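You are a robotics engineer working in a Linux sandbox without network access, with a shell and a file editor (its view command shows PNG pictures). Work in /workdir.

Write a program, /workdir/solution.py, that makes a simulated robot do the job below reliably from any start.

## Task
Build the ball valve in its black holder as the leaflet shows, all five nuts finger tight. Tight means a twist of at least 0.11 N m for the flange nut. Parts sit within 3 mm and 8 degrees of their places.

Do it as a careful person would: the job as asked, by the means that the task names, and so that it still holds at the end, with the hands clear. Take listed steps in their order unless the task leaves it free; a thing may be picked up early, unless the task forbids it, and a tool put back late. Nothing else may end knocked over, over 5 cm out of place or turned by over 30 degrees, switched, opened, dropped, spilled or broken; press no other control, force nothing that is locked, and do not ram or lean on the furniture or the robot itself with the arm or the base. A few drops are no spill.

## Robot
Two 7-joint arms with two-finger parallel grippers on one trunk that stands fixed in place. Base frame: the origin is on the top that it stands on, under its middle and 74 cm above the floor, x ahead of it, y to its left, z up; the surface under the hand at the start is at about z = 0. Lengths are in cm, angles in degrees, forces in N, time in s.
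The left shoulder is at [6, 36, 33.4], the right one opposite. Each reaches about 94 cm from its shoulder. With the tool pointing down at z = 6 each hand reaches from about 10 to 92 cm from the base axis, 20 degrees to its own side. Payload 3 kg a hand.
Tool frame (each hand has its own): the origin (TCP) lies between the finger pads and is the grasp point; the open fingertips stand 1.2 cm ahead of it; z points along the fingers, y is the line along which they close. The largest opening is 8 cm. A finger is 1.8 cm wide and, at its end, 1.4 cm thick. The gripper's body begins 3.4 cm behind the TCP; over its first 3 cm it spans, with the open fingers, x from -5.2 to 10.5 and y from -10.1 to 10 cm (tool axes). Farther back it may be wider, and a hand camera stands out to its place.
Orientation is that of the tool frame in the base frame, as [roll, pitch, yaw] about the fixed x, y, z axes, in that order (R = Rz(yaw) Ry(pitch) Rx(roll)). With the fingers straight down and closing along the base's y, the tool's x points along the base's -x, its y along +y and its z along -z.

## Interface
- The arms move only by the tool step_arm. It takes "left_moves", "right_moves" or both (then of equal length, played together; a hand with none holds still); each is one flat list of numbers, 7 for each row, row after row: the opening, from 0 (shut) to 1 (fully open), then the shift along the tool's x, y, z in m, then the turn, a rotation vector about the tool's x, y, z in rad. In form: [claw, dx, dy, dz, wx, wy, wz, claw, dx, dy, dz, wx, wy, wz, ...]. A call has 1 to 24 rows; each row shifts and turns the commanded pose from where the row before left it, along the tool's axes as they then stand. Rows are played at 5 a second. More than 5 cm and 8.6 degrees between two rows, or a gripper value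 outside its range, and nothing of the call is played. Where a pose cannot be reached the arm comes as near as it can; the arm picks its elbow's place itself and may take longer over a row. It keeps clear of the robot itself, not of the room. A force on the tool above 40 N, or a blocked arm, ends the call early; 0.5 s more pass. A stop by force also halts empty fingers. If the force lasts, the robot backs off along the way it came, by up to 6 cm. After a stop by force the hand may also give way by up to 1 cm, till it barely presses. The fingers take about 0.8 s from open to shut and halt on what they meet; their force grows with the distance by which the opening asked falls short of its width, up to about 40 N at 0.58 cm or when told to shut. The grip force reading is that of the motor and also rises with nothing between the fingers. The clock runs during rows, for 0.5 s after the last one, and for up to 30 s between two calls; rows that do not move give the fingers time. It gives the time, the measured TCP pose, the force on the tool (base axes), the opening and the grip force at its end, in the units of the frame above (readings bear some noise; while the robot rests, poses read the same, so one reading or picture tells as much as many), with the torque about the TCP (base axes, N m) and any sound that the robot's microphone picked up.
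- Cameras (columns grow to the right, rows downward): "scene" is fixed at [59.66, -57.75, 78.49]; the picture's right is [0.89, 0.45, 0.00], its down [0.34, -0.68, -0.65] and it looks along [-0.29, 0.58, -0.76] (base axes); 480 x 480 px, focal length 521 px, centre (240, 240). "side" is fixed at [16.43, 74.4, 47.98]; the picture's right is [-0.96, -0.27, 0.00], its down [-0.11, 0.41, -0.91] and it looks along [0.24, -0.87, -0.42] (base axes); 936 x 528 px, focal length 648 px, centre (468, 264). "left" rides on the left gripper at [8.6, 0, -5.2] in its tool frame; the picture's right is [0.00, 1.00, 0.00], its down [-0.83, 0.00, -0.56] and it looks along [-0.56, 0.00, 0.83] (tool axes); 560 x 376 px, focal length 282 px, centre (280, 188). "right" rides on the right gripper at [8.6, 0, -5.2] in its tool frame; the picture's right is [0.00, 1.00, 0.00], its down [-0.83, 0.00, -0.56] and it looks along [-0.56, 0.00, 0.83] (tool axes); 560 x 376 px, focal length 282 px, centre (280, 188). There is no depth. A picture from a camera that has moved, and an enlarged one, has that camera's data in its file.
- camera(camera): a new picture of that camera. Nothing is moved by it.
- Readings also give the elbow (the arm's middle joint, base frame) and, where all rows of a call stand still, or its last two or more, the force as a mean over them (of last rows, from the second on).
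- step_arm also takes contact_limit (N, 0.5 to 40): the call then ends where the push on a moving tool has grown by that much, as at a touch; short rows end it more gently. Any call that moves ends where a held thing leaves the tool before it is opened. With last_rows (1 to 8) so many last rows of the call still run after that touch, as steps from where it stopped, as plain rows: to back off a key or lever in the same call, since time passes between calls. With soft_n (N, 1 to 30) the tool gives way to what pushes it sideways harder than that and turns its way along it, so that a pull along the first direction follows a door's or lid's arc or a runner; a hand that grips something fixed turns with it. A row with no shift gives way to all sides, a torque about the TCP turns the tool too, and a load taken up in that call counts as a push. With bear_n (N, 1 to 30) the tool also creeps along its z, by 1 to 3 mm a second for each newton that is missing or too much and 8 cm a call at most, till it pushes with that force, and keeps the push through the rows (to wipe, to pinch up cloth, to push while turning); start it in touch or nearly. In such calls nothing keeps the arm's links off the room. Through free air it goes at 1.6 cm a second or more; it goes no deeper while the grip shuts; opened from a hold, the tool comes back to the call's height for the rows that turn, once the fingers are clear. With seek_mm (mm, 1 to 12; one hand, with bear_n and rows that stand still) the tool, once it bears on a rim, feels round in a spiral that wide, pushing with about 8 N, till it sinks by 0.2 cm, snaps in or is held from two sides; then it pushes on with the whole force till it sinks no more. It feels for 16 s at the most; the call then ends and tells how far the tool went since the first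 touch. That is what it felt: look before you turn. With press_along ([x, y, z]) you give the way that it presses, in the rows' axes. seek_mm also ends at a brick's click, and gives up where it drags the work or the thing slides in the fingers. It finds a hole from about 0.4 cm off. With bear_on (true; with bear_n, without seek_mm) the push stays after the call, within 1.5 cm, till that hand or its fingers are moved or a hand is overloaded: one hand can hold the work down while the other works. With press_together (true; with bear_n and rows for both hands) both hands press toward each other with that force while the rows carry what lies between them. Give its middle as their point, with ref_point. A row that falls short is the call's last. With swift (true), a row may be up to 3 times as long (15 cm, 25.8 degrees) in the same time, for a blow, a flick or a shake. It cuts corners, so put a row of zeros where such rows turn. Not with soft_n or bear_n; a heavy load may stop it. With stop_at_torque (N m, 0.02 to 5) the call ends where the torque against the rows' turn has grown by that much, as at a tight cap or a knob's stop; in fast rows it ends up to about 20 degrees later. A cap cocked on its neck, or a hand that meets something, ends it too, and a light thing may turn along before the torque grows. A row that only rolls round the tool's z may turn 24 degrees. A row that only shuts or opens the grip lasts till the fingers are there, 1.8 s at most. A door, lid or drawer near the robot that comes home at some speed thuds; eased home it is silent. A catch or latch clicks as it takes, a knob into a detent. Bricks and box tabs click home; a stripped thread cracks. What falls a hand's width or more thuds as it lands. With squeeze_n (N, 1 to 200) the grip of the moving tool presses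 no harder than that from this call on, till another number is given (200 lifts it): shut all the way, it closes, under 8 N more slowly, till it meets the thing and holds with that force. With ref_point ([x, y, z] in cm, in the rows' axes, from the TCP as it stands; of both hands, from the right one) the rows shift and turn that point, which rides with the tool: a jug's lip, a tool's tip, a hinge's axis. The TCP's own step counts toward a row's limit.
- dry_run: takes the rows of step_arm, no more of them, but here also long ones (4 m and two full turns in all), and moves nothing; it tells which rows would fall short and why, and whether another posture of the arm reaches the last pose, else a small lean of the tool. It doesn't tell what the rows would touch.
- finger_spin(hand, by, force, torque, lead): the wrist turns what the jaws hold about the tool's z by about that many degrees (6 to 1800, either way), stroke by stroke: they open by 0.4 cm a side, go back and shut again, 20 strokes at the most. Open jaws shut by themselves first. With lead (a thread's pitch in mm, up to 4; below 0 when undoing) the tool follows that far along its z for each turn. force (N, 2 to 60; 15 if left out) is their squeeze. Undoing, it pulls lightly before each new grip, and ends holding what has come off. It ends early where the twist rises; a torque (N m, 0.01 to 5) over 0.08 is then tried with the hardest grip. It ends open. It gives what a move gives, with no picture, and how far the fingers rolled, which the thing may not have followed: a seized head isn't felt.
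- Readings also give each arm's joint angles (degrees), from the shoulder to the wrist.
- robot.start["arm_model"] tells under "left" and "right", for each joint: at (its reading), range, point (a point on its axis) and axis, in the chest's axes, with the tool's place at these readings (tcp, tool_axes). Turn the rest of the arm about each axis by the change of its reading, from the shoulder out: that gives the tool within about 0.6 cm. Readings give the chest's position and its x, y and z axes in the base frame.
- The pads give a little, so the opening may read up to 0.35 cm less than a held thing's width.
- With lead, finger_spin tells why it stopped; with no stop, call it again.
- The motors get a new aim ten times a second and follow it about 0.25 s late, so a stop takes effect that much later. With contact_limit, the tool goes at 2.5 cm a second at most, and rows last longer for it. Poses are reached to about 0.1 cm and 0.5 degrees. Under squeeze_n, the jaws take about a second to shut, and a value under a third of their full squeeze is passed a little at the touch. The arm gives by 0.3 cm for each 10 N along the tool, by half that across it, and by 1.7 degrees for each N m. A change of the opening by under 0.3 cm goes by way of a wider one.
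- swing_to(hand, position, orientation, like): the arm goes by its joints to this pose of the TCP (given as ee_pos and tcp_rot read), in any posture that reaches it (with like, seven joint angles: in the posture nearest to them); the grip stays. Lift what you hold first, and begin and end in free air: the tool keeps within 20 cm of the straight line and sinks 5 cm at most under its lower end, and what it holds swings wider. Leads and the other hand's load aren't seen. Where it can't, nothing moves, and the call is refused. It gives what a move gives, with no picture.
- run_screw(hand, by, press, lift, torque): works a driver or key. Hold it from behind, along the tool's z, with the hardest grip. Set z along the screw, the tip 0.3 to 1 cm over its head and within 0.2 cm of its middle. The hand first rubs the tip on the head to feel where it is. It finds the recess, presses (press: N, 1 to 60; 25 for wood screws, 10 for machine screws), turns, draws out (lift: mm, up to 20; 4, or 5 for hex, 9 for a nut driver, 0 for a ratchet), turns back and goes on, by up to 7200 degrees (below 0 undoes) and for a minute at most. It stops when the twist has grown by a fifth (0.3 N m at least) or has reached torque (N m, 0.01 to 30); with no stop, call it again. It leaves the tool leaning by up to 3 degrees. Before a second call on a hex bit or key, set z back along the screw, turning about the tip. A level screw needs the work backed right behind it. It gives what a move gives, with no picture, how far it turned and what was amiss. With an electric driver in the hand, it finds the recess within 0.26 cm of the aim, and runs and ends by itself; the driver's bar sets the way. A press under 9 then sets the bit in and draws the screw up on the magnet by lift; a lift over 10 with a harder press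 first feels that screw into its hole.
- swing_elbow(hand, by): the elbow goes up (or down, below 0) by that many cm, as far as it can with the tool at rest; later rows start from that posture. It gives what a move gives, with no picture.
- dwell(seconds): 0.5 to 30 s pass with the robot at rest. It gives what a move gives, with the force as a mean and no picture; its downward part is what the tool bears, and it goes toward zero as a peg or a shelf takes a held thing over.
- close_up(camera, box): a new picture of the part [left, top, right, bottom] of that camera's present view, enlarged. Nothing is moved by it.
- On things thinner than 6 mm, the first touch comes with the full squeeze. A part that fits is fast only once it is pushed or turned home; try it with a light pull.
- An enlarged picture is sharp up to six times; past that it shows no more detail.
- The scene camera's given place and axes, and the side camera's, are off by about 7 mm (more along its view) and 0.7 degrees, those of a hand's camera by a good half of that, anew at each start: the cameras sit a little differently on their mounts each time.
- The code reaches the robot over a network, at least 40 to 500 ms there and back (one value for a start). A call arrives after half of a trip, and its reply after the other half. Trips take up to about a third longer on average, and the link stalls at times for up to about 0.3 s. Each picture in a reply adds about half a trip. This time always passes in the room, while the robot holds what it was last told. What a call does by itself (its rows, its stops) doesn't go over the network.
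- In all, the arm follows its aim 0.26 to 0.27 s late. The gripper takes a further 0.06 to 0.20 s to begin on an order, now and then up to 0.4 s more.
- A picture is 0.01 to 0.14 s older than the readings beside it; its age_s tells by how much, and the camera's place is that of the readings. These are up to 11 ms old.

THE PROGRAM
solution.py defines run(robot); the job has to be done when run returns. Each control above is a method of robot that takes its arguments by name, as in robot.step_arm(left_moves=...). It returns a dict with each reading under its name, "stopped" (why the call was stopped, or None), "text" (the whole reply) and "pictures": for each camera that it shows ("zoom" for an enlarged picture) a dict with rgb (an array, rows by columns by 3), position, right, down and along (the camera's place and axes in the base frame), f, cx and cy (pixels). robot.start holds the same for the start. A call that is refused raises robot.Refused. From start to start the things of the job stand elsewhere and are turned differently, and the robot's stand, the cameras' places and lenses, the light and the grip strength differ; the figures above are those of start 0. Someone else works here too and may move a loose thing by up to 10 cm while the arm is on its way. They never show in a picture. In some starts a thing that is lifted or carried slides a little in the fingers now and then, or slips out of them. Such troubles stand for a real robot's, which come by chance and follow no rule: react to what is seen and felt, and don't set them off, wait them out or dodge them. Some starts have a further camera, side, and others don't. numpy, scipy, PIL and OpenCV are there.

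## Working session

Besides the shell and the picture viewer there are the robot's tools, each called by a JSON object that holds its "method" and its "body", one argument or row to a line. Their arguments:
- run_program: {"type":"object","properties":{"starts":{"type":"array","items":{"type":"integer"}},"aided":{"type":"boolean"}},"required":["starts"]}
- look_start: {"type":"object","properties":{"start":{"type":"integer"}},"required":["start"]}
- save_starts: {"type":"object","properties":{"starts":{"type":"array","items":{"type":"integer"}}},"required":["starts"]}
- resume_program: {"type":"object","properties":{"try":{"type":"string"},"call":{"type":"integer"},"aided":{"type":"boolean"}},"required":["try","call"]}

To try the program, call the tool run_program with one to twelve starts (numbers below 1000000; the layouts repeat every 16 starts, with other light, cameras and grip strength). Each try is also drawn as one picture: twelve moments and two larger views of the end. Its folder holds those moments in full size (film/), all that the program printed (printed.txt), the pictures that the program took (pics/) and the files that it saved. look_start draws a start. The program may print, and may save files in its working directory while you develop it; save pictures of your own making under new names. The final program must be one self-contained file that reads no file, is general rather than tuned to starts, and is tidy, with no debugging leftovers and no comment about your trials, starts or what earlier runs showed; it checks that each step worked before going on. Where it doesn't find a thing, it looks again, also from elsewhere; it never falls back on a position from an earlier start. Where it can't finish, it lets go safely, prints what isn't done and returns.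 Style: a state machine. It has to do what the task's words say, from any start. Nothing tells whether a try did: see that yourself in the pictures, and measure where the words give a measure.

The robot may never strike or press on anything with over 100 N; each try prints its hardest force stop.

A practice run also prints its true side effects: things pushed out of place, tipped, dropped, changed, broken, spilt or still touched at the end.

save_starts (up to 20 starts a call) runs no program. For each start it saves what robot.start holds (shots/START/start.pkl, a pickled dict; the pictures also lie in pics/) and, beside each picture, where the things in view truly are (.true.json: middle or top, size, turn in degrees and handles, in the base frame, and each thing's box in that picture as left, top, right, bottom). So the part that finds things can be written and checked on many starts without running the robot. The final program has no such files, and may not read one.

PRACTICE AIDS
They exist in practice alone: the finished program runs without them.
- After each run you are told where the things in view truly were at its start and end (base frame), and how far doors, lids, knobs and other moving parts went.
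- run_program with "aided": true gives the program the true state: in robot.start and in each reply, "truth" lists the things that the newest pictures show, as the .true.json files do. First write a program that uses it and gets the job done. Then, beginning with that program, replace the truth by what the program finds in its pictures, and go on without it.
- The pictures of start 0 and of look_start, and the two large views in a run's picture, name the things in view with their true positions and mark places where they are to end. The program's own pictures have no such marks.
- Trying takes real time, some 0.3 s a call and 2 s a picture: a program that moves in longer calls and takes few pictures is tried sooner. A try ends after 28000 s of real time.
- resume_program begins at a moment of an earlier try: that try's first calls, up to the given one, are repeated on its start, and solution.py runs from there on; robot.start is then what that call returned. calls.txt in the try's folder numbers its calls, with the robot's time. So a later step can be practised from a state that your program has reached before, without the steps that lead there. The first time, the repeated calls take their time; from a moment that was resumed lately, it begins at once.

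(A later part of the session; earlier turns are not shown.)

```bash
cd /workdir; cat src/i_bench.py src/j_grips.py
```

```text
# ---------------------------------------------------------------- what is known of the bench


class Trouble(Exception):
    """Something did not go as it should."""


class Bench:
    """Where things stand, and the looking that finds it out."""

    WALL = Shape([block((-150, 150), (47, 60), (0, 200))], 50.0)
    TABLE = np.array([(x, y, 0) for x in np.arange(-45, 54, 2.5) for y in np.arange(-30, 29, 2.5)])

    def __init__(self, robot, wanted):
        readings = {**robot.start, "lenses": robot.start["pictures"]}
        self.arms = [Arm(robot, name, readings) for name in ("left", "right")]
        self.active = None
        self.holder = self.leaflet = self.room = self.ground = None
        self.wanted = wanted  # the kind of each part that is still loose
        self.built = {}  # the poses of the parts that are in place, by their shapes
        self.spots = []
        self.blanks = []  # spots that turned out to be nothing
        self.chart()

    def bulky(self):
        bodies = [(TRUNK, np.eye(4))] + [(ARM_FOOT, frame(arm.base)) for arm in self.arms]
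        bodies += [(Shape(HAND_BLOCKS + finger_blocks(arm.opening), 5.0), arm.pose) for arm in self.arms if arm.steadying]
        return bodies + ([] if self.leaflet is None else [(LEAFLET_STAND, self.leaflet)])

    def fixed(self):
        return [] if self.holder is None else [(shape, self.holder) for shape in (HOLDER, TRAYS, RACKS, PEGS)]

    def scenery(self):
        return self.bulky() + self.fixed() + ([] if self.holder is None else [(self.WALL, self.holder)])

    def assembly(self):
        return [(shape, pose) for shape, poses in self.built.items() for pose in poses]

    def chart(self):
        self.room = Terrain(self.scenery() + self.assembly())
        self.ground = Terrain([] if self.holder is None else [(TRAYS, self.holder), (SHOULDERS, self.holder)])
        for arm in self.arms:
            arm.room = self.room

    def terrain(self, without=None):
        """Everything on the table but one spot or one built part's shape."""
        return Terrain(self.scenery() + [body for body in self.assembly() if body[0] is not without]
                       + [spot.body for spot in self.spots if spot is not without])

    def blocked(self, view):
        """The view, knowing what may stand in its way."""
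        view.blockers += [(RACKS, self.holder), (HOLDER, self.holder)] + self.assembly()
        return view

    def turn_stem(self, change):
        for shape in {BALL.shape, LEVER.shape} & set(self.built):
            self.built[shape] = [change @ pose for pose in self.built[shape]]

    def other(self, arm):
        return self.arms[1 - self.arms.index(arm)]

    def use(self, arm, *points):
        """Get the other arm out of the way of work at these points."""
        other = self.other(arm)
        other.park(min(points, key=lambda point: np.linalg.norm(point - other.base)))
        self.active = arm

    def awkwardness(self, arm, point):
        return 0.02 * abs(np.linalg.norm(point - arm.base) - 47) + 0.28 * (arm is not self.active)

    def arms_for(self, point):
        """Both arms, the better placed one first."""
        return sorted(self.arms, key=lambda arm: self.awkwardness(arm, point))

    def look(self, arm, point, size, unlike=(), pitches=(0, 16, 32), height=CRUISE):
        """A view of the point from a high place, from another side than the earlier views, or None."""
        poses = np.array([aimed(pointing(arm.bearing(point) + yaw, pitch), point, height)
                          for yaw in range(-180, 180, 30) for pitch in pitches])
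        eyes = (poses @ CAMERA)[:, :3, 3]
        joints, margins = arm.postures(poses)
        usable = (margins > 3) & (self.room.hand_gaps(poses, WIDE_OPEN)[:, 2] > 2)
        costs = np.abs(joints - arm.joints).max(1) + 3 * np.array([not self.room.in_sight(point, eye) for eye in eyes])
        costs += 0.03 * (pitches[-1] - np.tile(pitches, 12)) * (size > 20)
        for view in unlike:
            costs += 0.12 * np.maximum(42 - np.array([angle_between(eye - point, view.eye - point) for eye in eyes]), 0)
        for k in [k for k in np.argsort(costs) if usable[k]][:4]:
            self.use(arm, point)
            if arm.travel(poses[k], joints[k]):
                return self.masked(arm.picture(point, size) if size < 70 else arm.picture())
        return None

    def masked(self, view):
        for shape, pose in self.bulky():
            view.mask(shape.solids, pose)
        return view

    def find_fixtures(self):
        """Find the holder, the trays and the leaflet, and calibrate both hand cameras on the holder."""
        for point in np.array([[34, 0, 0], [34, 25, 0], [34, -25, 0], [50, 0, 0], [25, 0, 0]], float):
            arm = self.arms_for(point)[0]
            view = self.look(arm, point, 70, pitches=(32,), height=43)
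            self.holder = find_holder(view) if view else None
            if self.holder is not None:
                break
        else:
            raise Trouble("the holder is not to be seen")
        self.chart()
        views = []
        for x in (0, -15, 15, 0):
            views += filter(None, [self.look(arm, apply(self.holder, [x, 17, 3]), 70, views, (16, 32), 43)])
            self.leaflet = find_leaflet(views, self.holder) if views else None
            if self.leaflet is not None:
                break
        else:
            raise Trouble("the leaflet is not to be seen")
        self.chart()
        self.calibrate()

    def calibrate(self):
        middle = apply(self.holder, [0, 0, 4])
        views, offsets = {}, []
        for arm in sorted(self.arms, key=lambda arm: arm is not self.active):
            self.use(arm, middle)
            views[arm] = []
            for yaw, pitch, height, aside in ((0, 30, CRUISE, 17), (0, 30, CRUISE, -17), (-80, 5, CRUISE, 0),
                                              (80, 5, CRUISE, 0), (70, 15, 15, 0), (0, 5, 15, 0), (-70, 15, 15, 0)):
                choices = np.array([aimed(pointing(arm.bearing(middle) + yaw + extra, pitch), middle, height) @ shift(y=aside)
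                                    for extra in (0, -20, 20, -40, 40)])
                high = np.array([at_height(pose, CRUISE) for pose in choices])
                joints, margins = arm.postures(np.concatenate([high, choices]))
                usable = (margins.reshape(2, -1).min(0) > 3) & (self.room.hand_gaps(choices, WIDE_OPEN)[:, 2] > 2)
                for k in np.flatnonzero(usable)[:2]:
                    if arm.travel(high[k], joints[k]) and (height == CRUISE or not arm.move(choices[k])):
                        views[arm].append(arm.picture(middle, 17))
                        offsets.append(views[arm][-1].reported[:3, 3] - (arm.pose @ CAMERA)[:3, 3])
                        break
        offset = np.median(offsets, axis=0)
        for view in itertools.chain(*views.values()):
            view.reported = shift(*-offset) @ view.reported
        mounts, self.holder = calibrate(views, self.holder)
        for arm in self.arms:
            arm.mount, arm.camera_offset = mounts[arm], arm.camera_offset + offset
            if len(views[arm]) < 4 or support(HOLDER_MARKS, self.holder, views[arm], 0.06) < 0.5:
                raise Trouble(f"the {arm.name} camera could not be calibrated")
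        self.chart()

    def sweep(self, points):
        """Views from above that between them show these points of the table."""
        points = points[Terrain(self.bulky() + [(HOLDER, self.holder)]).height(points, 2) < 1]
        views, tries = [], np.zeros(len(points))
        while len(points):
            nearer = np.argmin([np.linalg.norm(points - arm.base, axis=1) for arm in self.arms], axis=0)
            own = (nearer == self.arms.index(self.active)) ^ (tries == 1)
            arm = self.active = self.active if own.any() else self.other(self.active)
            pool = points[own] if own.any() else points
            near = np.linalg.norm(pool[:, None] - pool, axis=2) < 15
            group = pool[near[np.argmax(near.sum(1))]]
            middle = group[np.argmin(np.linalg.norm(group - group.mean(0), axis=1))]
            view = self.look(arm, middle, 29, height=CRUISE + 4)
            tries[np.linalg.norm(points - middle, axis=1) < 8] += 1
            left = tries < 3
            if view:
                view.mask(HOLDER.solids, self.holder)
                views.append(view)
                left &= ~view.shows(points, 20)
            points, tries = points[left], tries[left]
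        return views

    def survey(self, around=None, radius=16):
        """Note what lies on the table, or on the part of it round a point."""
        area = apply(self.holder, self.TABLE) if around is None else around * [1, 1, 0] + grid(radius, 2.5)
        area = area[apply(inverse(self.holder), area)[:, 1] < 30]
        views = self.sweep(area)
        racked = [spot for spot in self.spots if spot.kind is SEAT]
        for view in views:
            view.mask(LEAFLET_STAND.solids, self.leaflet, 8)
            for shape, pose in [(RACKS, self.holder)] + self.assembly() + [spot.body for spot in racked]:
                view.mask(shape.solids, pose, 2)
        self.spots = [spot for spot in self.spots if spot in racked or np.linalg.norm(area - spot.point, axis=1).min() > 4]
        wanted = [kind for kind in KINDS if self.wanted.count(kind) > len(racked) * (kind is SEAT)]
        self.spots += find_spots(views, area, self.spots + self.blanks, wanted, self.ground)
        pegs = apply(self.holder, PEGS.rims[0])
        for spot in self.spots:
            if not spot.views and np.linalg.norm((pegs - spot.point)[:, :2], axis=1).min() < 1:
                spot.guesses = {kind: (pose, worth - 0.15) for kind, (pose, worth) in spot.guesses.items()}

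    def note_racks(self):
        """The racks' places are worth a close look in any case."""
        for kind, (x, y) in zip((SEAT, SEAT, BALL), (*SEAT_RACKS, BALL_CUP)):
            pose = self.holder @ shift(x, y, 0.8 - kind.lowest(UPRIGHT))
            if kind in self.wanted and not any(spot.covers(pose[:3, 3], 1) for spot in self.spots):
                self.spots.append(Spot(pose[:3, 3], {kind: (pose, 0.8)}))

    def examine(self, spot, kind):
        """Look closely at a spot to learn what lies there, and just how."""
        point, size = spot.guesses[kind][0][:3, 3], 2 * kind.reach + 5
        kinds = [each for each in spot.guesses if each is kind or each in self.wanted and spot.merit(each) > 0.6]
        views = []
        for arm in self.arms_for(point):
            while len(views) < 3 and (view := self.look(arm, point, size, views)):
                views.append(self.blocked(view))
                if len(views) > 1:
                    spot.guesses = {each: locate(each, views, point, 1.5, self.ground, each is kind) for each in kinds}
                    if not 0.6 < spot.merit(kind) < 0.95:
                        break
            if len(views) > 1:
                break
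        spot.views = views
        if len(views) < 2 or spot.kind is None or spot.merit(spot.kind) < 0.8:
            self.spots.remove(spot)
            self.blanks.append(Spot(point, {kind: (frame(point), 0.0)}))
            return False
        found = spot.kind
        spot.guesses = {found: (settled(found, spot.pose, views, self.ground), spot.merit(found))}
        spot.point = spot.pose[:3, 3]
        self.spots = [other for other in self.spots if other.views or not spot.covers(other.pose[:3, 3], 0.5)]
        return found is kind

    def find(self, kind, passed=()):
        """A part of this kind, freshly examined.  Where one has gone from its spot, it is sought round there."""
        self.blanks = []
        for surveys in range(3):
            if surveys:
                self.note_racks()
                self.survey()
            for _ in range(8):
                spots = [spot for spot in self.spots if spot.promise(kind) > 0.3 and spot not in passed]
                if not spots:
                    break
                spot = max(spots, key=lambda spot: spot.promise(kind))
                sure = spot.kind is kind and spot.merit(kind) > 0.85
                if self.examine(spot, kind):
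                    if self.wanted.count(kind) == 1:
                        self.forget(kind, spot)
                    return spot
                if sure and spot not in self.spots:
                    self.survey(spot.point)
        raise Trouble(f"no {kind.name} is to be seen")

    def resting_poses(self, kind, arm, terrain):
        """Poses for a part on two open stretches of the table, and their costs; upright is best."""
        points = apply(self.holder, self.TABLE)
        under = terrain.height(points[:, None] + grid(min(kind.reach, 7.5) + 1.5, 0.7), 2)
        crowding = (terrain.height(points[:, None] + grid(22, 3)) > 5).mean(1)
        costs = 8 * crowding + [self.awkwardness(arm, point) for point in points]
        costs += 100 * ((np.ptp(under, axis=1) > 0.1) | (under.max(1) > 1))
        rests = [rest for rest in kind.rests if tilt_of(rest) < 1 or 85 < tilt_of(rest) < 105]
        poses = []
        for _ in range(2):
            k = np.argmin(costs)
            poses += [shift(*points[k, :2], under[k].max() - kind.lowest(rest)) @ rest for rest in rests]
            costs += 50 * (np.linalg.norm(points - points[k], axis=1) < 15)
        goals = (np.array(poses)[:, None] @ np.array(kind.twins)).reshape(-1, 4, 4)
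        return goals, np.repeat([tilt_of(pose) / 40 for pose in poses], len(kind.twins))

    def forget(self, kind, but):
        """No other spot can be of this kind."""
        for spot in self.spots:
            if spot is not but:
                spot.guesses.pop(kind, None)
        self.spots = [spot for spot in self.spots if spot.guesses]


def aimed(attitude, point, height):
    """The tool pose of this attitude and height whose camera looks at the point."""
    camera = attitude @ CAMERA
    away = (height + camera[2, 3] - point[2]) / camera[2, 2]
    return frame(point + away * camera[:3, 2] - camera[:3, 3]) @ attitude


# ---------------------------------------------------------------- grips

FINGERTIP = 1.2
HOVER = 4.5


@dataclass
class Pinch:
    """Where a part may be taken between the fingers, in the part's own frame."""
    centre: tuple
    width: float
    face: tuple  # half the level length and half the height of the faces that the pads meet
    depth: float  # how far the fingertips should reach past the centre
    slants: tuple  # pitches of the hand about the line along which the fingers close
    yaws: tuple = (0,)
    cost: float = 0.0


def either_way(*angles):
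    return tuple(sorted({sign * angle for angle in angles for sign in (1, -1)}))


LEVEL, LEANING = either_way(0, 4, 8, 12), either_way(0, 10, 20, 30, 40)
STEEP = either_way(45, 55, 65, 80, 100, 120, 135)  # for parts that lie on their side or upside down
ALL_ROUND = tuple(range(0, 180, 15))
PINCHES = {
    SEAT: [Pinch((0, 0, 1.5), 0.62, (1.2, 0.38), 0.6, LEANING, (90,)),
           Pinch((0, 0, 0.9), 3.8, (0.3, 0.5), 0.5, STEEP, cost=0.5)],
    BALL: [Pinch((0, 0, 7.0), 0.81, (0.4, 0.45), 0.4, LEANING, (0, 90)),
           Pinch((0, 0, 5.3), 1.19, (0, 1.0), 0.7, STEEP + either_way(35), ALL_ROUND, 0.8)],
    THRUST_WASHER: [Pinch((0, 0, 0), 2.2, (0, 0.135), 0.45, LEVEL + either_way(20))],
    GASKET: [Pinch((x, 0, 0), 5.6, (0.6, 0.1), 0.5, LEVEL + either_way(20), cost=cost) for x, cost in ((3.0, 0), (0, 1))],
    BONNET: [Pinch((0, 0, 1.65), 2.8, (0, 0.6), 0.25, LEANING, ALL_ROUND)],
    NUT: [Pinch((0, 0, 0.05), 1.3, (0.35, 0.5), 0.25, LEANING),
          Pinch((0, 0, 0.05), 1.5, (0, 0.5), 0.25, LEANING, (30,), 0.5),
          Pinch((0, 0, -0.1), 1.66, (0, 0.45), 0.4, STEEP + either_way(35), (0, 30), 0.5)],
    PACKING_RING: [Pinch((0, 0, 0), 2.0, (0, 0.37), 0.22, LEANING + STEEP)],
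    BUSH: [Pinch((0, 0, 0.25), 2.73, (0, 0.37), 0.3, LEANING + STEEP)],
    LEVER: [Pinch((x, 0, 0), 1.93, (0.9, 0.26), 0.6, LEANING, (yaw,), cost)
            for x, yaw, cost in ((-2.8, 0, 0), (-1.6, 0, 0.5), (0, 0, 1), (-2.8, 180, 2))],
    STEEL_WASHER: [Pinch((0, 0, 0), 2.15, (0, 0.1), 0.3, LEVEL)],
}


class Grip:
    """One pinch with one attitude of the hand.  tool is the hand's pose in the part's frame."""

    def __init__(self, kind, pinch, yaw, slant):
        self.width, self.centre = pinch.width, np.array(pinch.centre, float)
        self.cost = pinch.cost + abs(slant) / 90
        self.thin = pinch.face[1] < 0.15
        self.full_bite = min(2 * pinch.face[1], 0.6)
        level = frame(pinch.centre) @ turn(Z, yaw)
        self.face = apply(level, [(a * pinch.face[0], 0, b * pinch.face[1])
                                  for a in (-1, 0, 1) for b in np.linspace(-1, 1, 7)])
        steep = slant not in LEANING + LEVEL
        self.tool = level @ pointing(0, slant) @ shift(0 if steep else 0.4 * np.clip(slant / 30, -1, 1), 0,
                                                       pinch.depth - FINGERTIP)
        away = -self.tool[:3, 2] if steep else Z
        fingers = Shape(finger_blocks(pinch.width + 0.1), 5.0)
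        for _ in range(30):
            deeper = frame(-0.1 * away) @ self.tool
            if max(fingers.depth(apply(inverse(deeper), kind.shape.rims[0])).max(),
                   kind.shape.depth(apply(deeper, finger_points(pinch.width + 0.1))).max()) < 0:
                break
            self.tool = frame(0.05 * away) @ self.tool

    def bite(self, held):
        """How deep the faces lie between the pads, as a share of a full bite.  held: the part in the tool's frame."""
        x, _, z = apply(held, self.face).T
        return min(np.minimum(0.9 - np.abs(x), FINGERTIP - z).max() / self.full_bite, 1.0)

    def centred(self, held):
        """The part's pose in the tool's frame once the pads have closed on it."""
        centre = apply(held, self.centre)
        squared = align(held[:3, :3] @ self.tool[:3, 1], Y)
        return frame(centre * [1, 0, 1]) @ squared @ frame(-centre) @ held


@functools.cache
def grips_of(kind):
    grips = [Grip(kind, pinch, yaw, slant) for pinch in PINCHES[kind] for yaw in pinch.yaws for slant in pinch.slants]
    return [grip for grip in grips if grip.bite(inverse(grip.tool)) > 0.35]


@dataclass(eq=False)
class Reach:
    """A pose of the tool for picking or placing, and the pose of the part that goes with it."""
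    tool: np.ndarray
    part: np.ndarray
    cost: float
    lift: float  # how much higher the hand has to stay so as to touch nothing
    grip: Grip
    opening: float
    arm: Arm = None
    joints: np.ndarray = None

    def like(self, other):
        return self.arm is other.arm and angle_between(self.tool[:3, 2], other.tool[:3, 2]) < 15 \
            and angle_of(inverse(self.tool) @ other.tool) < 50


def lean_cost(tools):
    return np.degrees(np.arccos(np.clip(-tools[:, 2, 2], -1, 1))) / 70


def pick_options(grip, poses, terrain):
    """The ways to close this grip on a part; poses are all the same to the eye."""
    tools = poses @ grip.tool
    usable = (tools[:, 2, 2] < -0.6) & (np.abs(tools[:, 2, 1]) < 0.6)
    poses, tools, found = poses[usable], tools[usable], {}
    for spare, extra in ((0.6, 0.4), (1.4, 0.0)) if usable.any() else ():
        gaps = terrain.hand_gaps(tools, grip.width, grip.width + spare)
        lifts = np.maximum((-0.07 if grip.thin else 0.08) - gaps[:, 0], 0)
        costs = grip.cost + extra + lean_cost(tools) + (gaps[:, 1:] + lifts[:, None] < -0.02) @ [0.6, 0.2]
        for k, (pose, tool, lift, cost) in enumerate(zip(poses, tools, lifts, costs)):
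            bite = grip.bite(inverse(shift(z=lift) @ tool) @ pose)
            cost += 2.5 * (1 - bite)
            if bite > 0.35 and (k not in found or cost < found[k].cost):
                found[k] = Reach(tool, pose, cost, lift, grip, grip.width + spare)
    return list(found.values())


def place_options(grip, held, goals, release, terrain):
    """The ways to bring the held part to one of the goals, or to no more than release above it.

    goals holds the poses and what each of them costs.
    """
    tools = goals[0] @ inverse(held)
    usable = (tools[:, 2, 2] < -0.3) & (np.abs(tools[:, 2, 1]) < 0.6)
    poses, tools = goals[0][usable], tools[usable]
    if not usable.any():
        return []
    lifts = np.maximum(0.1 - terrain.hand_gaps(tools, grip.width, grip.width + 0.8), 0)
    tight = lifts[:, 1] > release
    chosen = np.where(tight, lifts[:, 0], lifts[:, 1])
    costs = 0.4 * tight + 0.15 * (lifts[:, 2] > release) + 0.6 * chosen / release + 0.5 * lean_cost(tools)
    costs += goals[1][usable]
    return [Reach(tool, pose, cost, lift, grip, grip.width + 0.8)
            for tool, pose, cost, lift in zip(tools, poses, costs, chosen) if lift <= release]


def reachable(arm, options, near, above):
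    """Those of the options that the arm reaches, also from so far above, with their postures; the best first."""
    if not options:
        return []
    tools = np.array([shift(z=option.lift) @ option.tool for option in options])
    joints, margins = arm.postures(np.concatenate([tools, shift(z=above) @ tools]))
    joints, margins = joints[:len(tools)], margins.reshape(2, -1).min(0)
    costs = 0.06 * np.maximum(18 - margins, 0) + 0.06 * np.abs(joints - near).max(1)
    found = [replace(option, cost=option.cost + cost, arm=arm, joints=posture)
             for option, cost, posture, margin in zip(options, costs, joints, margins) if margin > 4]
    return sorted(found, key=lambda option: option.cost)


def diverse(options, count):
    """The best options, passing over those that are much like a better one."""
    chosen = []
    for option in sorted(options, key=lambda option: option.cost):
        if len(chosen) < count and not any(option.like(other) for other in chosen):
            chosen.append(option)
    return chosen


def plan(bench, kind, pose, goals, release, terrain):
    """Ways to pick the part from which the same arm can bring it to one of the goals, the best first."""
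    poses, choices, plans = pose @ np.array(kind.twins), [], []
    for grip in grips_of(kind):
        picks = pick_options(grip, poses, terrain)
        places = place_options(grip, inverse(grip.tool), goals, release, terrain) if picks else []
        if places:
            choices.append((min(pick.cost for pick in picks) + min(place.cost for place in places), picks, places))
    for least, picks, places in sorted(choices, key=lambda choice: choice[0]):
        if len(diverse(plans, 6)) == 6 and least > min(option.cost for option in plans) - 0.2:
            break
        for arm in bench.arms:
            starts = reachable(arm, picks, arm.joints, 10)
            ends = reachable(arm, places, arm.joints, 8) if starts else []
            for start in starts if ends else []:
                onward = min(end.cost + 0.08 * np.abs(end.joints - start.joints).max() for end in ends)
                plans.append(replace(start, cost=start.cost + onward + bench.awkwardness(arm, pose[:3, 3])))
    return diverse(plans, 6)


def spin_options(bench, nut, home, terrain):
    """Upright poses of the hand round a nut that is home, from which it can roll half a stroke either way."""
    grip = min(grips_of(NUT), key=lambda grip: grip.cost)
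    rolls = np.array([turn(Z, roll) for roll in np.linspace(-0.5, 0.7, 7) * STROKE])
    options = []
    for yaw in range(0, 360, 10):
        tool = home @ turn(Z, yaw) @ grip.tool
        gaps = terrain.hand_gaps(tool @ rolls, 1.3, 2.1).min(0)
        if gaps[0] > 0:
            options.append(Reach(tool, nut, (gaps[1:] < 0) @ [1.0, 0.3], nut[2, 3] - home[2, 3], grip, 2.1))
    found = []
    for arm in [arm for arm in bench.arms if not arm.steadying]:
        for option in reachable(arm, options, arm.joints, 10):
            room = min(option.joints[6] - arm.chain.low[6], arm.chain.high[6] - option.joints[6])
            if np.degrees(room) > STROKE:
                found.append(replace(option, cost=option.cost + bench.awkwardness(arm, nut[:3, 3])))
    return diverse(found, 4)


def steadying_options(bench, lever, terrain):
    """Ways to hold the lever's end from beyond it, which leave room for the other hand above the stem."""
    pinch = Pinch((2.7, 0, 0), 1.93, (0.9, 0.26), 0.6, ())
    arm = max(bench.arms, key=lambda arm: arm.base @ lever[:3, 0])
    options = []
    for (yaw, side), slant in itertools.product(((0, 1), (180, -1)), (35, 45, 55, 65, 75)):
        grip = Grip(LEVER, pinch, yaw, side * slant)
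        if terrain.hand_gaps(lever[None] @ grip.tool, 4.0)[0, 2] > 0:
            options.append(Reach(lever @ grip.tool, lever, abs(slant - 60) / 30 + 0.5 * (side > 0), 0.0, grip, 4.0))
    return reachable(arm, options, arm.joints, 10)
```

```bash
cd /workdir; cat src/k_job.py
```

```text
# ---------------------------------------------------------------- the job


@dataclass(eq=False)
class Step:
    """One part of the leaflet.  The heights are counted from its place, which is in the holder's frame."""
    kind: Kind
    place: np.ndarray
    entry: float  # where it first meets what guides it
    release: float  # from where it finds home by itself
    on_stem: bool = False


STEPS = [
    Step(SEAT, shift(-1.9, 0, 4), 4.15, 1.9),
    Step(SEAT, shift(1.9, 0, 4), 4.15, 1.9),
    Step(BALL, shift(z=4), 5.0, 0.3),
    Step(THRUST_WASHER, shift(z=6.0), 7.35, 4.3, True),
    Step(GASKET, shift(z=6.4), 2.45, 1.5),
    Step(BONNET, shift(z=7.3), 6.65, 1.5, True),
    *[Step(NUT, shift(*stud, 7.98), 1.35, 0.95) for stud in STUDS],
    Step(PACKING_RING, shift(z=8.87), 4.7, 1.5, True),
    Step(BUSH, shift(z=9.9), 3.95, 0.6, True),
    Step(LEVER, shift(-HUB, 0, 11.1), 2.6, 0.3, True),
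    Step(STEEL_WASHER, shift(z=11.7), 1.6, 1.1, True),
    Step(NUT, shift(z=12.4), 1.4, 1.0, True),
]
STEM_TOP = 13.15
THREAD_PITCH = 0.125
STROKE = 60.0  # degrees that a nut is turned between two grips
SNUG = 0.1  # the twist, in N m, that ends the quick strokes
TIGHT = 0.18  # the twist that a nut is left with
SETBACKS = 8  # how often one step may go wrong


class Job:
    """The state machine.  Each state does one thing, checks it and returns the next state."""

    def __init__(self, robot):
        self.todo = list(STEPS)
        self.bench = Bench(robot, [step.kind for step in STEPS])
        self.setbacks = 0
        self.spot = None  # where the present part lies
        self.passed = []  # spots whose parts could not be taken
        self.arm = self.grip = None
        self.held = None  # the part's pose in the tool's frame
        self.placing = self.twin = None  # how the hand will put it in
        self.placed = None  # where it was seen after that

    @property
    def step(self):
        return self.todo[0]

    @property
    def kind(self):
        return self.step.kind

    def run(self, state=None):
        state = state or self.survey
        while state:
            state = self.advance(state)

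    def advance(self, state):
        try:
            return state()
        except Trouble as trouble:
            print(f"{self.kind.name}: {trouble}" if self.todo else trouble)
            self.setbacks += 1
            return self.recover if self.setbacks <= SETBACKS else self.give_up

    # ------------------------------------------------------------ states

    def survey(self):
        self.bench.find_fixtures()
        self.bench.note_racks()
        self.bench.survey()
        self.bench.find(BALL)
        return self.find

    def find(self):
        passed, self.passed = self.passed, []
        others = [spot for spot in self.bench.spots if spot.kind is self.kind and spot not in passed]
        self.spot = self.bench.find(self.kind, passed if others else [])
        self.passed = passed
        return self.pick

    def pick(self):
        """Take the part in a grip that lets it be put in or, failing that, be laid somewhere better."""
        bench, kind, pose = self.bench, self.kind, self.spot.pose
        terrain = bench.terrain(self.spot)
        reach = self.approach(plan(bench, kind, pose, self.goals(), self.step.release, terrain), self.goal(0)[:3, 3])
        onward = self.carry
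        if reach is None:
            rests = bench.resting_poses(kind, bench.arms_for(pose[:3, 3])[0], terrain)
            reach, onward = self.approach(plan(bench, kind, pose, rests, 0.5, terrain)), self.put_down
        if reach is None:
            self.passed.append(self.spot)
            raise Trouble("it cannot be reached")
        view = self.close_view(apply(reach.part, reach.grip.centre), kind)
        part = fit(kind.shape, reach.part, self.spot.views + [view], (0.1, 0.1, 0.05, 2, 2, 3), (0.2, 0.12, 0.07, 0.05))
        if merit(kind, part, [view]) < 0.6:
            raise Trouble("it has moved")
        self.close_on(reach, part)
        bench.spots.remove(self.spot)
        self.haul(shift(z=2) @ self.arm.aim, step=0.5)
        self.haul(shift(z=HOVER - 2) @ self.arm.aim)
        self.measure_held()
        return onward

    def carry(self):
        """Bring the part to just above its place."""
        terrain = self.bench.terrain()
        options = place_options(self.grip, self.held, self.goals(), self.step.release, terrain)
        for option in diverse(reachable(self.arm, options, self.arm.joints, self.step.entry + 3), 4):
            self.placing, self.twin = option, inverse(self.goal(0)) @ option.part
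            if self.bring(self.tool(self.step.entry + 1.3), self.tool(option.lift), option.joints, terrain):
                break
        else:
            raise Trouble("its place cannot be reached")
        return self.carry if self.measure_held() else self.insert

    def insert(self):
        """Lower the part onto or into its place, and let go."""
        arm, step = self.arm, self.step
        nudges = [(0, 0), (0, 0)] + [radius * n for radius in (0.08, 0.16) for n in hexagon(1).normals]
        for attempt, nudge in enumerate(nudges):
            if step.on_stem:
                self.measure_stem([self.close_view(apply(self.bench.holder, [0, 0, 11.5]), BUSH)])
            heights = [step.entry + 0.65, step.entry + 0.35, *np.linspace(step.entry + 0.1, self.placing.lift + 0.03, 5)]
            way = [shift(*nudge) @ self.tool(height) for height in heights]
            arm.move(way[0], step=0.25, contact_limit=4) or arm.home_in(way[1], step=0.15, contact_limit=4) \
                or arm.home_in(*way[2:], step=0.15, contact_limit=4)
            self.check_grip()
            if attempt == 1 and not self.grip.thin and not self.is_in():
                arm.feel_in()
            if self.is_in():
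                self.peek()
                if step.kind is LEVER:
                    self.align_lever()
                self.let_go(self.placing.opening)
                return self.check
            self.haul(at_height(arm.aim, self.tool(step.entry + 1.3)[2, 3]), step=0.5)
            if self.measure_held():
                return self.carry
        raise Trouble("it does not go in")

    def peek(self):
        held = self.held
        self.measure_held()
        self.held = held

    def check(self):
        """See where the part has come to rest; in doubt, look from other sides as well."""
        kind, point = self.kind, apply(self.goal(0), self.kind.focus)
        views, allowed = [], self.step.release + 0.15 if kind is NUT else 0.22
        for rise in (6, 10):
            self.arm.move(shift(z=rise) @ self.arm.aim)
            views.append(self.close_view(point + 2.5 * Z * (point[2] < 10), BONNET))
        while True:
            self.measure_stem(views)
            self.placed, worth = self.seek_placed(views)
            home = self.height(self.placed) < allowed
            if len(views) > 4 or home and worth > 0.8 or not (view := self.bench.look(self.arm, point + 2.5 * Z, 12, views)):
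                break
            views.append(self.bench.blocked(view))
        if worth < 0.6:
            self.bench.survey(point)
            raise Trouble("it is not in its place")
        if not home:
            self.spot = Spot(self.placed[:3, 3], {kind: (self.placed, worth)}, views)
            self.bench.spots.append(self.spot)
            self.setbacks += 1
            return self.pick
        if kind is NUT:
            return self.steady if self.step.on_stem else self.screw
        return self.tick_off

    def steady(self):
        """Hold the lever along the pipe with one hand, so that the stem cannot turn with its nut."""
        bench = self.bench
        lever = bench.built[LEVER.shape][0]
        reach = self.approach(steadying_options(bench, lever, bench.terrain(without=LEVER.shape)))
        if reach is None:
            raise Trouble("the lever cannot be held")
        self.arm.sink_to(reach.tool)
        self.arm.set_opening(reach.grip.width - 0.2)
        self.align_lever()
        self.arm.steadying = True
        bench.chart()
        return self.screw

    def screw(self):
        """Turn the nut down in strokes, and tighten it."""
        terrain = self.bench.terrain()
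        reach = self.approach(spin_options(self.bench, self.placed, self.goal(0), terrain), self.goal(0)[:3, 3])
        if reach is None:
            raise Trouble("the fingers cannot get at it")
        arm, axis = self.arm, self.goal(0)[:3, 3]

        def tool(roll):
            return shift(z=self.height(self.placed)) @ frame(axis) @ turn(Z, -roll) @ frame(-axis) @ reach.tool

        arm.sink_to(tool(-STROKE / 2))
        for _ in range(12):
            rows = []
            for claw, degrees, sink in ((1.1, STROKE, THREAD_PITCH * STROKE / 360), (2.1, -STROKE, 0)) * 6:
                arm.claw = claw
                rows += arm.pause() + arm.rolls(degrees, sink)
            stopped = arm.play(rows, stop_at_torque=SNUG)
            if stopped and self.tighten(tool):
                arm.set_opening(2.1)
                arm.move(shift(z=HOVER) @ arm.aim)
                self.measure_nut()
                return self.tick_off
            arm.set_opening(2.1)
            self.measure_nut()
            arm.move(shift(z=0.3) @ tool(-STROKE / 2))
            arm.home_in(tool(-STROKE / 2), step=0.15)
        raise Trouble("it does not get tight")

    def put_down(self):
        """Lay the part on an open stretch of the table, upright if the grip allows."""
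        bench, arm = self.bench, self.arm
        terrain = bench.terrain()
        options = place_options(self.grip, self.held, bench.resting_poses(self.kind, arm, terrain), 0.6, terrain)
        for option in diverse(reachable(arm, options, arm.joints, 6), 4):
            low = shift(z=option.lift + 0.03) @ option.tool
            if self.bring(shift(z=1.5) @ low, low, option.joints, terrain):
                self.haul(low, step=0.2, contact_limit=4)
                self.let_go(option.opening)
                bench.spots.append(Spot(option.part[:3, 3], {self.kind: (option.part, 1.5)}))
                self.setbacks += 1
                return self.find
        raise Trouble("there is no place to lay it")

    def tick_off(self):
        self.bench.built.setdefault(self.kind.shape, []).append(self.placed)
        self.bench.wanted.remove(self.kind)
        self.bench.chart()
        self.todo.pop(0)
        self.setbacks, self.passed = 0, []
        return self.find if self.todo else self.finish

    def recover(self):
        if self.bench.leaflet is None:
            return self.survey
        return self.find if self.held is None else self.put_down

    def finish(self):
        for arm in sorted(self.bench.arms, key=lambda arm: arm.steadying):
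            if arm.steadying:
                arm.set_opening(4)
                arm.steadying = False
                self.bench.chart()
            if arm.parked is None:
                arm.park(self.bench.holder[:3, 3])

    def give_up(self):
        print("Not done:", ", ".join(step.kind.name for step in self.todo))

    # ------------------------------------------------------------ places

    @property
    def ball(self):
        return self.bench.built[BALL.shape][0]

    def stem_yaw(self):
        return wrap(yaw_of(self.ball) - yaw_of(self.bench.holder), 180)

    def goal(self, height):
        """The pose that the part should have at this height above its place."""
        holder, step = self.bench.holder, self.step
        pose = shift(z=height) @ holder @ turn(Z, self.stem_yaw() if step.kind is LEVER else 0) @ step.place
        if not step.on_stem:
            return pose
        along = min(step.kind.lowest(pose), STEM_TOP) - self.ball[2, 3]
        lean = (apply(self.ball, along * Z) - holder[:3, 3]) * [1, 1, 0]
        return frame(lean * (np.clip((height - 2.5) / 2, 0, 1) if step.kind is BONNET else 1)) @ pose

    def goals(self):
        return self.goal(0) @ np.array(self.kind.twins), np.zeros(len(self.kind.twins))

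    def tool(self, height):
        return self.goal(height) @ self.twin @ inverse(self.held)

    def height(self, part):
        return (apply(part, self.kind.focus) - apply(self.goal(0), self.kind.focus))[2]

    def is_in(self):
        return self.height(self.arm.pose @ self.held) < self.step.release + 0.15

    # ------------------------------------------------------------ moves

    def approach(self, options, *points):
        """Go to hover over the first of the options that an arm really reaches."""
        for option in options:
            tool = shift(z=option.lift) @ option.tool
            self.bench.use(option.arm, tool[:3, 3], *points)
            self.arm, self.grip = option.arm, option.grip
            if self.arm.get_above(tool, option.joints):
                self.arm.claw = min(option.opening, WIDE_OPEN)
                if not self.arm.move(shift(z=HOVER) @ tool):
                    return option
        return None

    def close_on(self, reach, part):
        arm = self.arm
        tool = shift(z=reach.lift) @ part @ inverse(reach.part) @ reach.tool
        arm.sink_to(tool)
        if arm.pose[2, 3] > tool[2, 3] + 0.3:
            raise Trouble("the fingers met something")
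        arm.set_opening(0)
        if abs(arm.opening - reach.grip.width + 0.1) > 0.3:
            arm.set_opening(reach.opening)
            raise Trouble("the grip missed")
        self.held = reach.grip.centred(inverse(arm.pose) @ part)

    def haul(self, *poses, **options):
        """Move with the part in hand."""
        stopped = self.arm.move(*poses, **options)
        self.check_grip()
        return stopped

    def check_grip(self):
        if self.arm.opening < 0.3:
            point = self.arm.pose[:3, 3]
            self.let_go(WIDE_OPEN)
            self.bench.survey(point)
            raise Trouble("it slipped out")

    def bring(self, hover, low, joints, terrain):
        """Carry the part to the hovering pose, no higher than it has to go, if the low pose is in reach from there."""
        arm = self.arm
        self.bench.use(arm, hover[:3, 3])
        way = arm.chain.forward(np.linspace(arm.joints, arm.chain.solve(hover[None], joints[None])[0][0], 61))[0]
        way[0], way[-1] = arm.aim, hover
        load = apply(self.held, self.kind.shape.hull)
        gaps = np.minimum(terrain.hand_gaps(way, self.grip.width), terrain.gaps(way, load))[:, 2]
        needed = ndimage.maximum_filter1d(way[:, 2, 3] - gaps + 2, 9)
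        needed[0], needed[-1] = max(needed[0], way[0, 2, 3]), max(needed[-1], hover[2, 3])
        heights = np.minimum(np.maximum.accumulate(needed), np.maximum.accumulate(needed[::-1])[::-1])
        path = [at_height(pose, z) for pose, z in zip(way[::4], heights[::4])]
        if arm.can_move(*path, low):
            return not self.haul(*path, hover)
        arrived = arm.get_above(low, joints)
        self.check_grip()
        return arrived and not self.haul(hover)

    def let_go(self, opening):
        self.arm.set_opening(opening)
        self.held = None

    def align_lever(self):
        """With the lever in hand, turn it and the ball along the pipe."""
        holder, yaw = self.bench.holder, self.stem_yaw()
        turns = [holder @ turn(Z, -degrees) @ inverse(holder) for degrees in np.linspace(0, yaw, 2 + int(abs(yaw) / 4))]
        if abs(yaw) > 1 and not self.arm.move(*[change @ self.arm.aim for change in turns[1:]], step=0.7):
            self.bench.turn_stem(turns[-1])

    def tighten(self, tool):
        arm = self.arm
        arm.set_opening(0)
        for _ in range(15):
            arm.play(arm.rows([arm.aim @ turn(Z, 2)], 1.0) + arm.pause(3))
            log('   tighten', round(yaw_of(arm.pose), 1), arm.torque, arm.opening)
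            if abs(arm.torque) > TIGHT:
                return True
        return False

    # ------------------------------------------------------------ measuring

    def close_view(self, point, kind):
        return self.bench.blocked(self.arm.picture(point, min(2 * kind.reach + 2, 10)))

    def measure_held(self):
        """See whether the part has slid or tipped between the fingers; follow it and say so if it has."""
        kind, tool = self.kind, self.arm.pose
        before = tool @ self.held
        view = self.arm.picture(apply(before, kind.focus) - 0.4 * Z, min(2 * kind.reach + 3, 12))
        after = slid(kind, before, apply(before, self.grip.centre), tool[:3, 1], view)
        self.held = inverse(tool) @ after
        return after is not before

    def measure_stem(self, views):
        """Follow the ball, which is free to turn and to lean a little, and the lever with it."""
        bench = self.bench
        if BALL.shape not in bench.built:
            return
        load = [] if self.held is None else [(self.kind.shape, self.arm.pose @ self.held)]
        if LEVER.shape in bench.built:
            lever, = bench.built[LEVER.shape]
            turns = [bench.holder @ turn(Z, yaw) @ inverse(bench.holder) for yaw in range(-40, 41, 2)]
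            clear = [view.without(LEVER.shape, load) for view in views]
            found = search(LEVER.shape, [change @ lever for change in turns], clear, grid(0, 1), 0.1)[0][1]
            bench.turn_stem(found @ inverse(lever))
        upright = bench.holder @ shift(z=4) @ turn(Z, self.stem_yaw())
        clear = [view.without(BALL.shape, load) for view in views]
        spread = (0.03, 0.03, 0.02, 1.5, 1.5, 0 if LEVER.shape in bench.built else 15)
        bench.built[BALL.shape] = [fit(BALL.shape, self.ball, clear, spread, (0.2, 0.12, 0.07, 0.05, 0.04), upright)]

    def seek_placed(self, views):
        kind, step = self.kind, self.step
        poses = [self.goal(0) @ turn(Z, yaw) for yaw in (range(0, 60, 10) if kind is NUT else [0])]
        offsets = grid(0.1, 0.1, np.arange(0, step.entry + 0.5, 0.1))
        found = [pose for _, pose in search(kind.shape, poses, views, offsets, kind.grain)[:2]]
        home = best_fit(kind, poses, views, (0.05, 0.05, 0.04, 1, 1, 3))
        elsewhere = best_fit(kind, found, views, (0.05, 0.05, 0.15, 3, 3, 6))
        return elsewhere if elsewhere[1] > home[1] + 0.08 else home

    def measure_nut(self):
        view = self.close_view(self.placed[:3, 3], NUT)
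        poses = [self.placed @ turn(Z, yaw) for yaw in range(0, 60, 10)]
        found = search(NUT.shape, poses, [view], grid(0, 1, np.arange(-0.25, 0.1, 0.04)), 0.05)[:2]
        self.placed, worth = best_fit(NUT, [pose for _, pose in found], [view], (0.02, 0.02, 0.1, 0.5, 0.5, 8))
        return worth


def run(robot):
    Job(robot).run()
```

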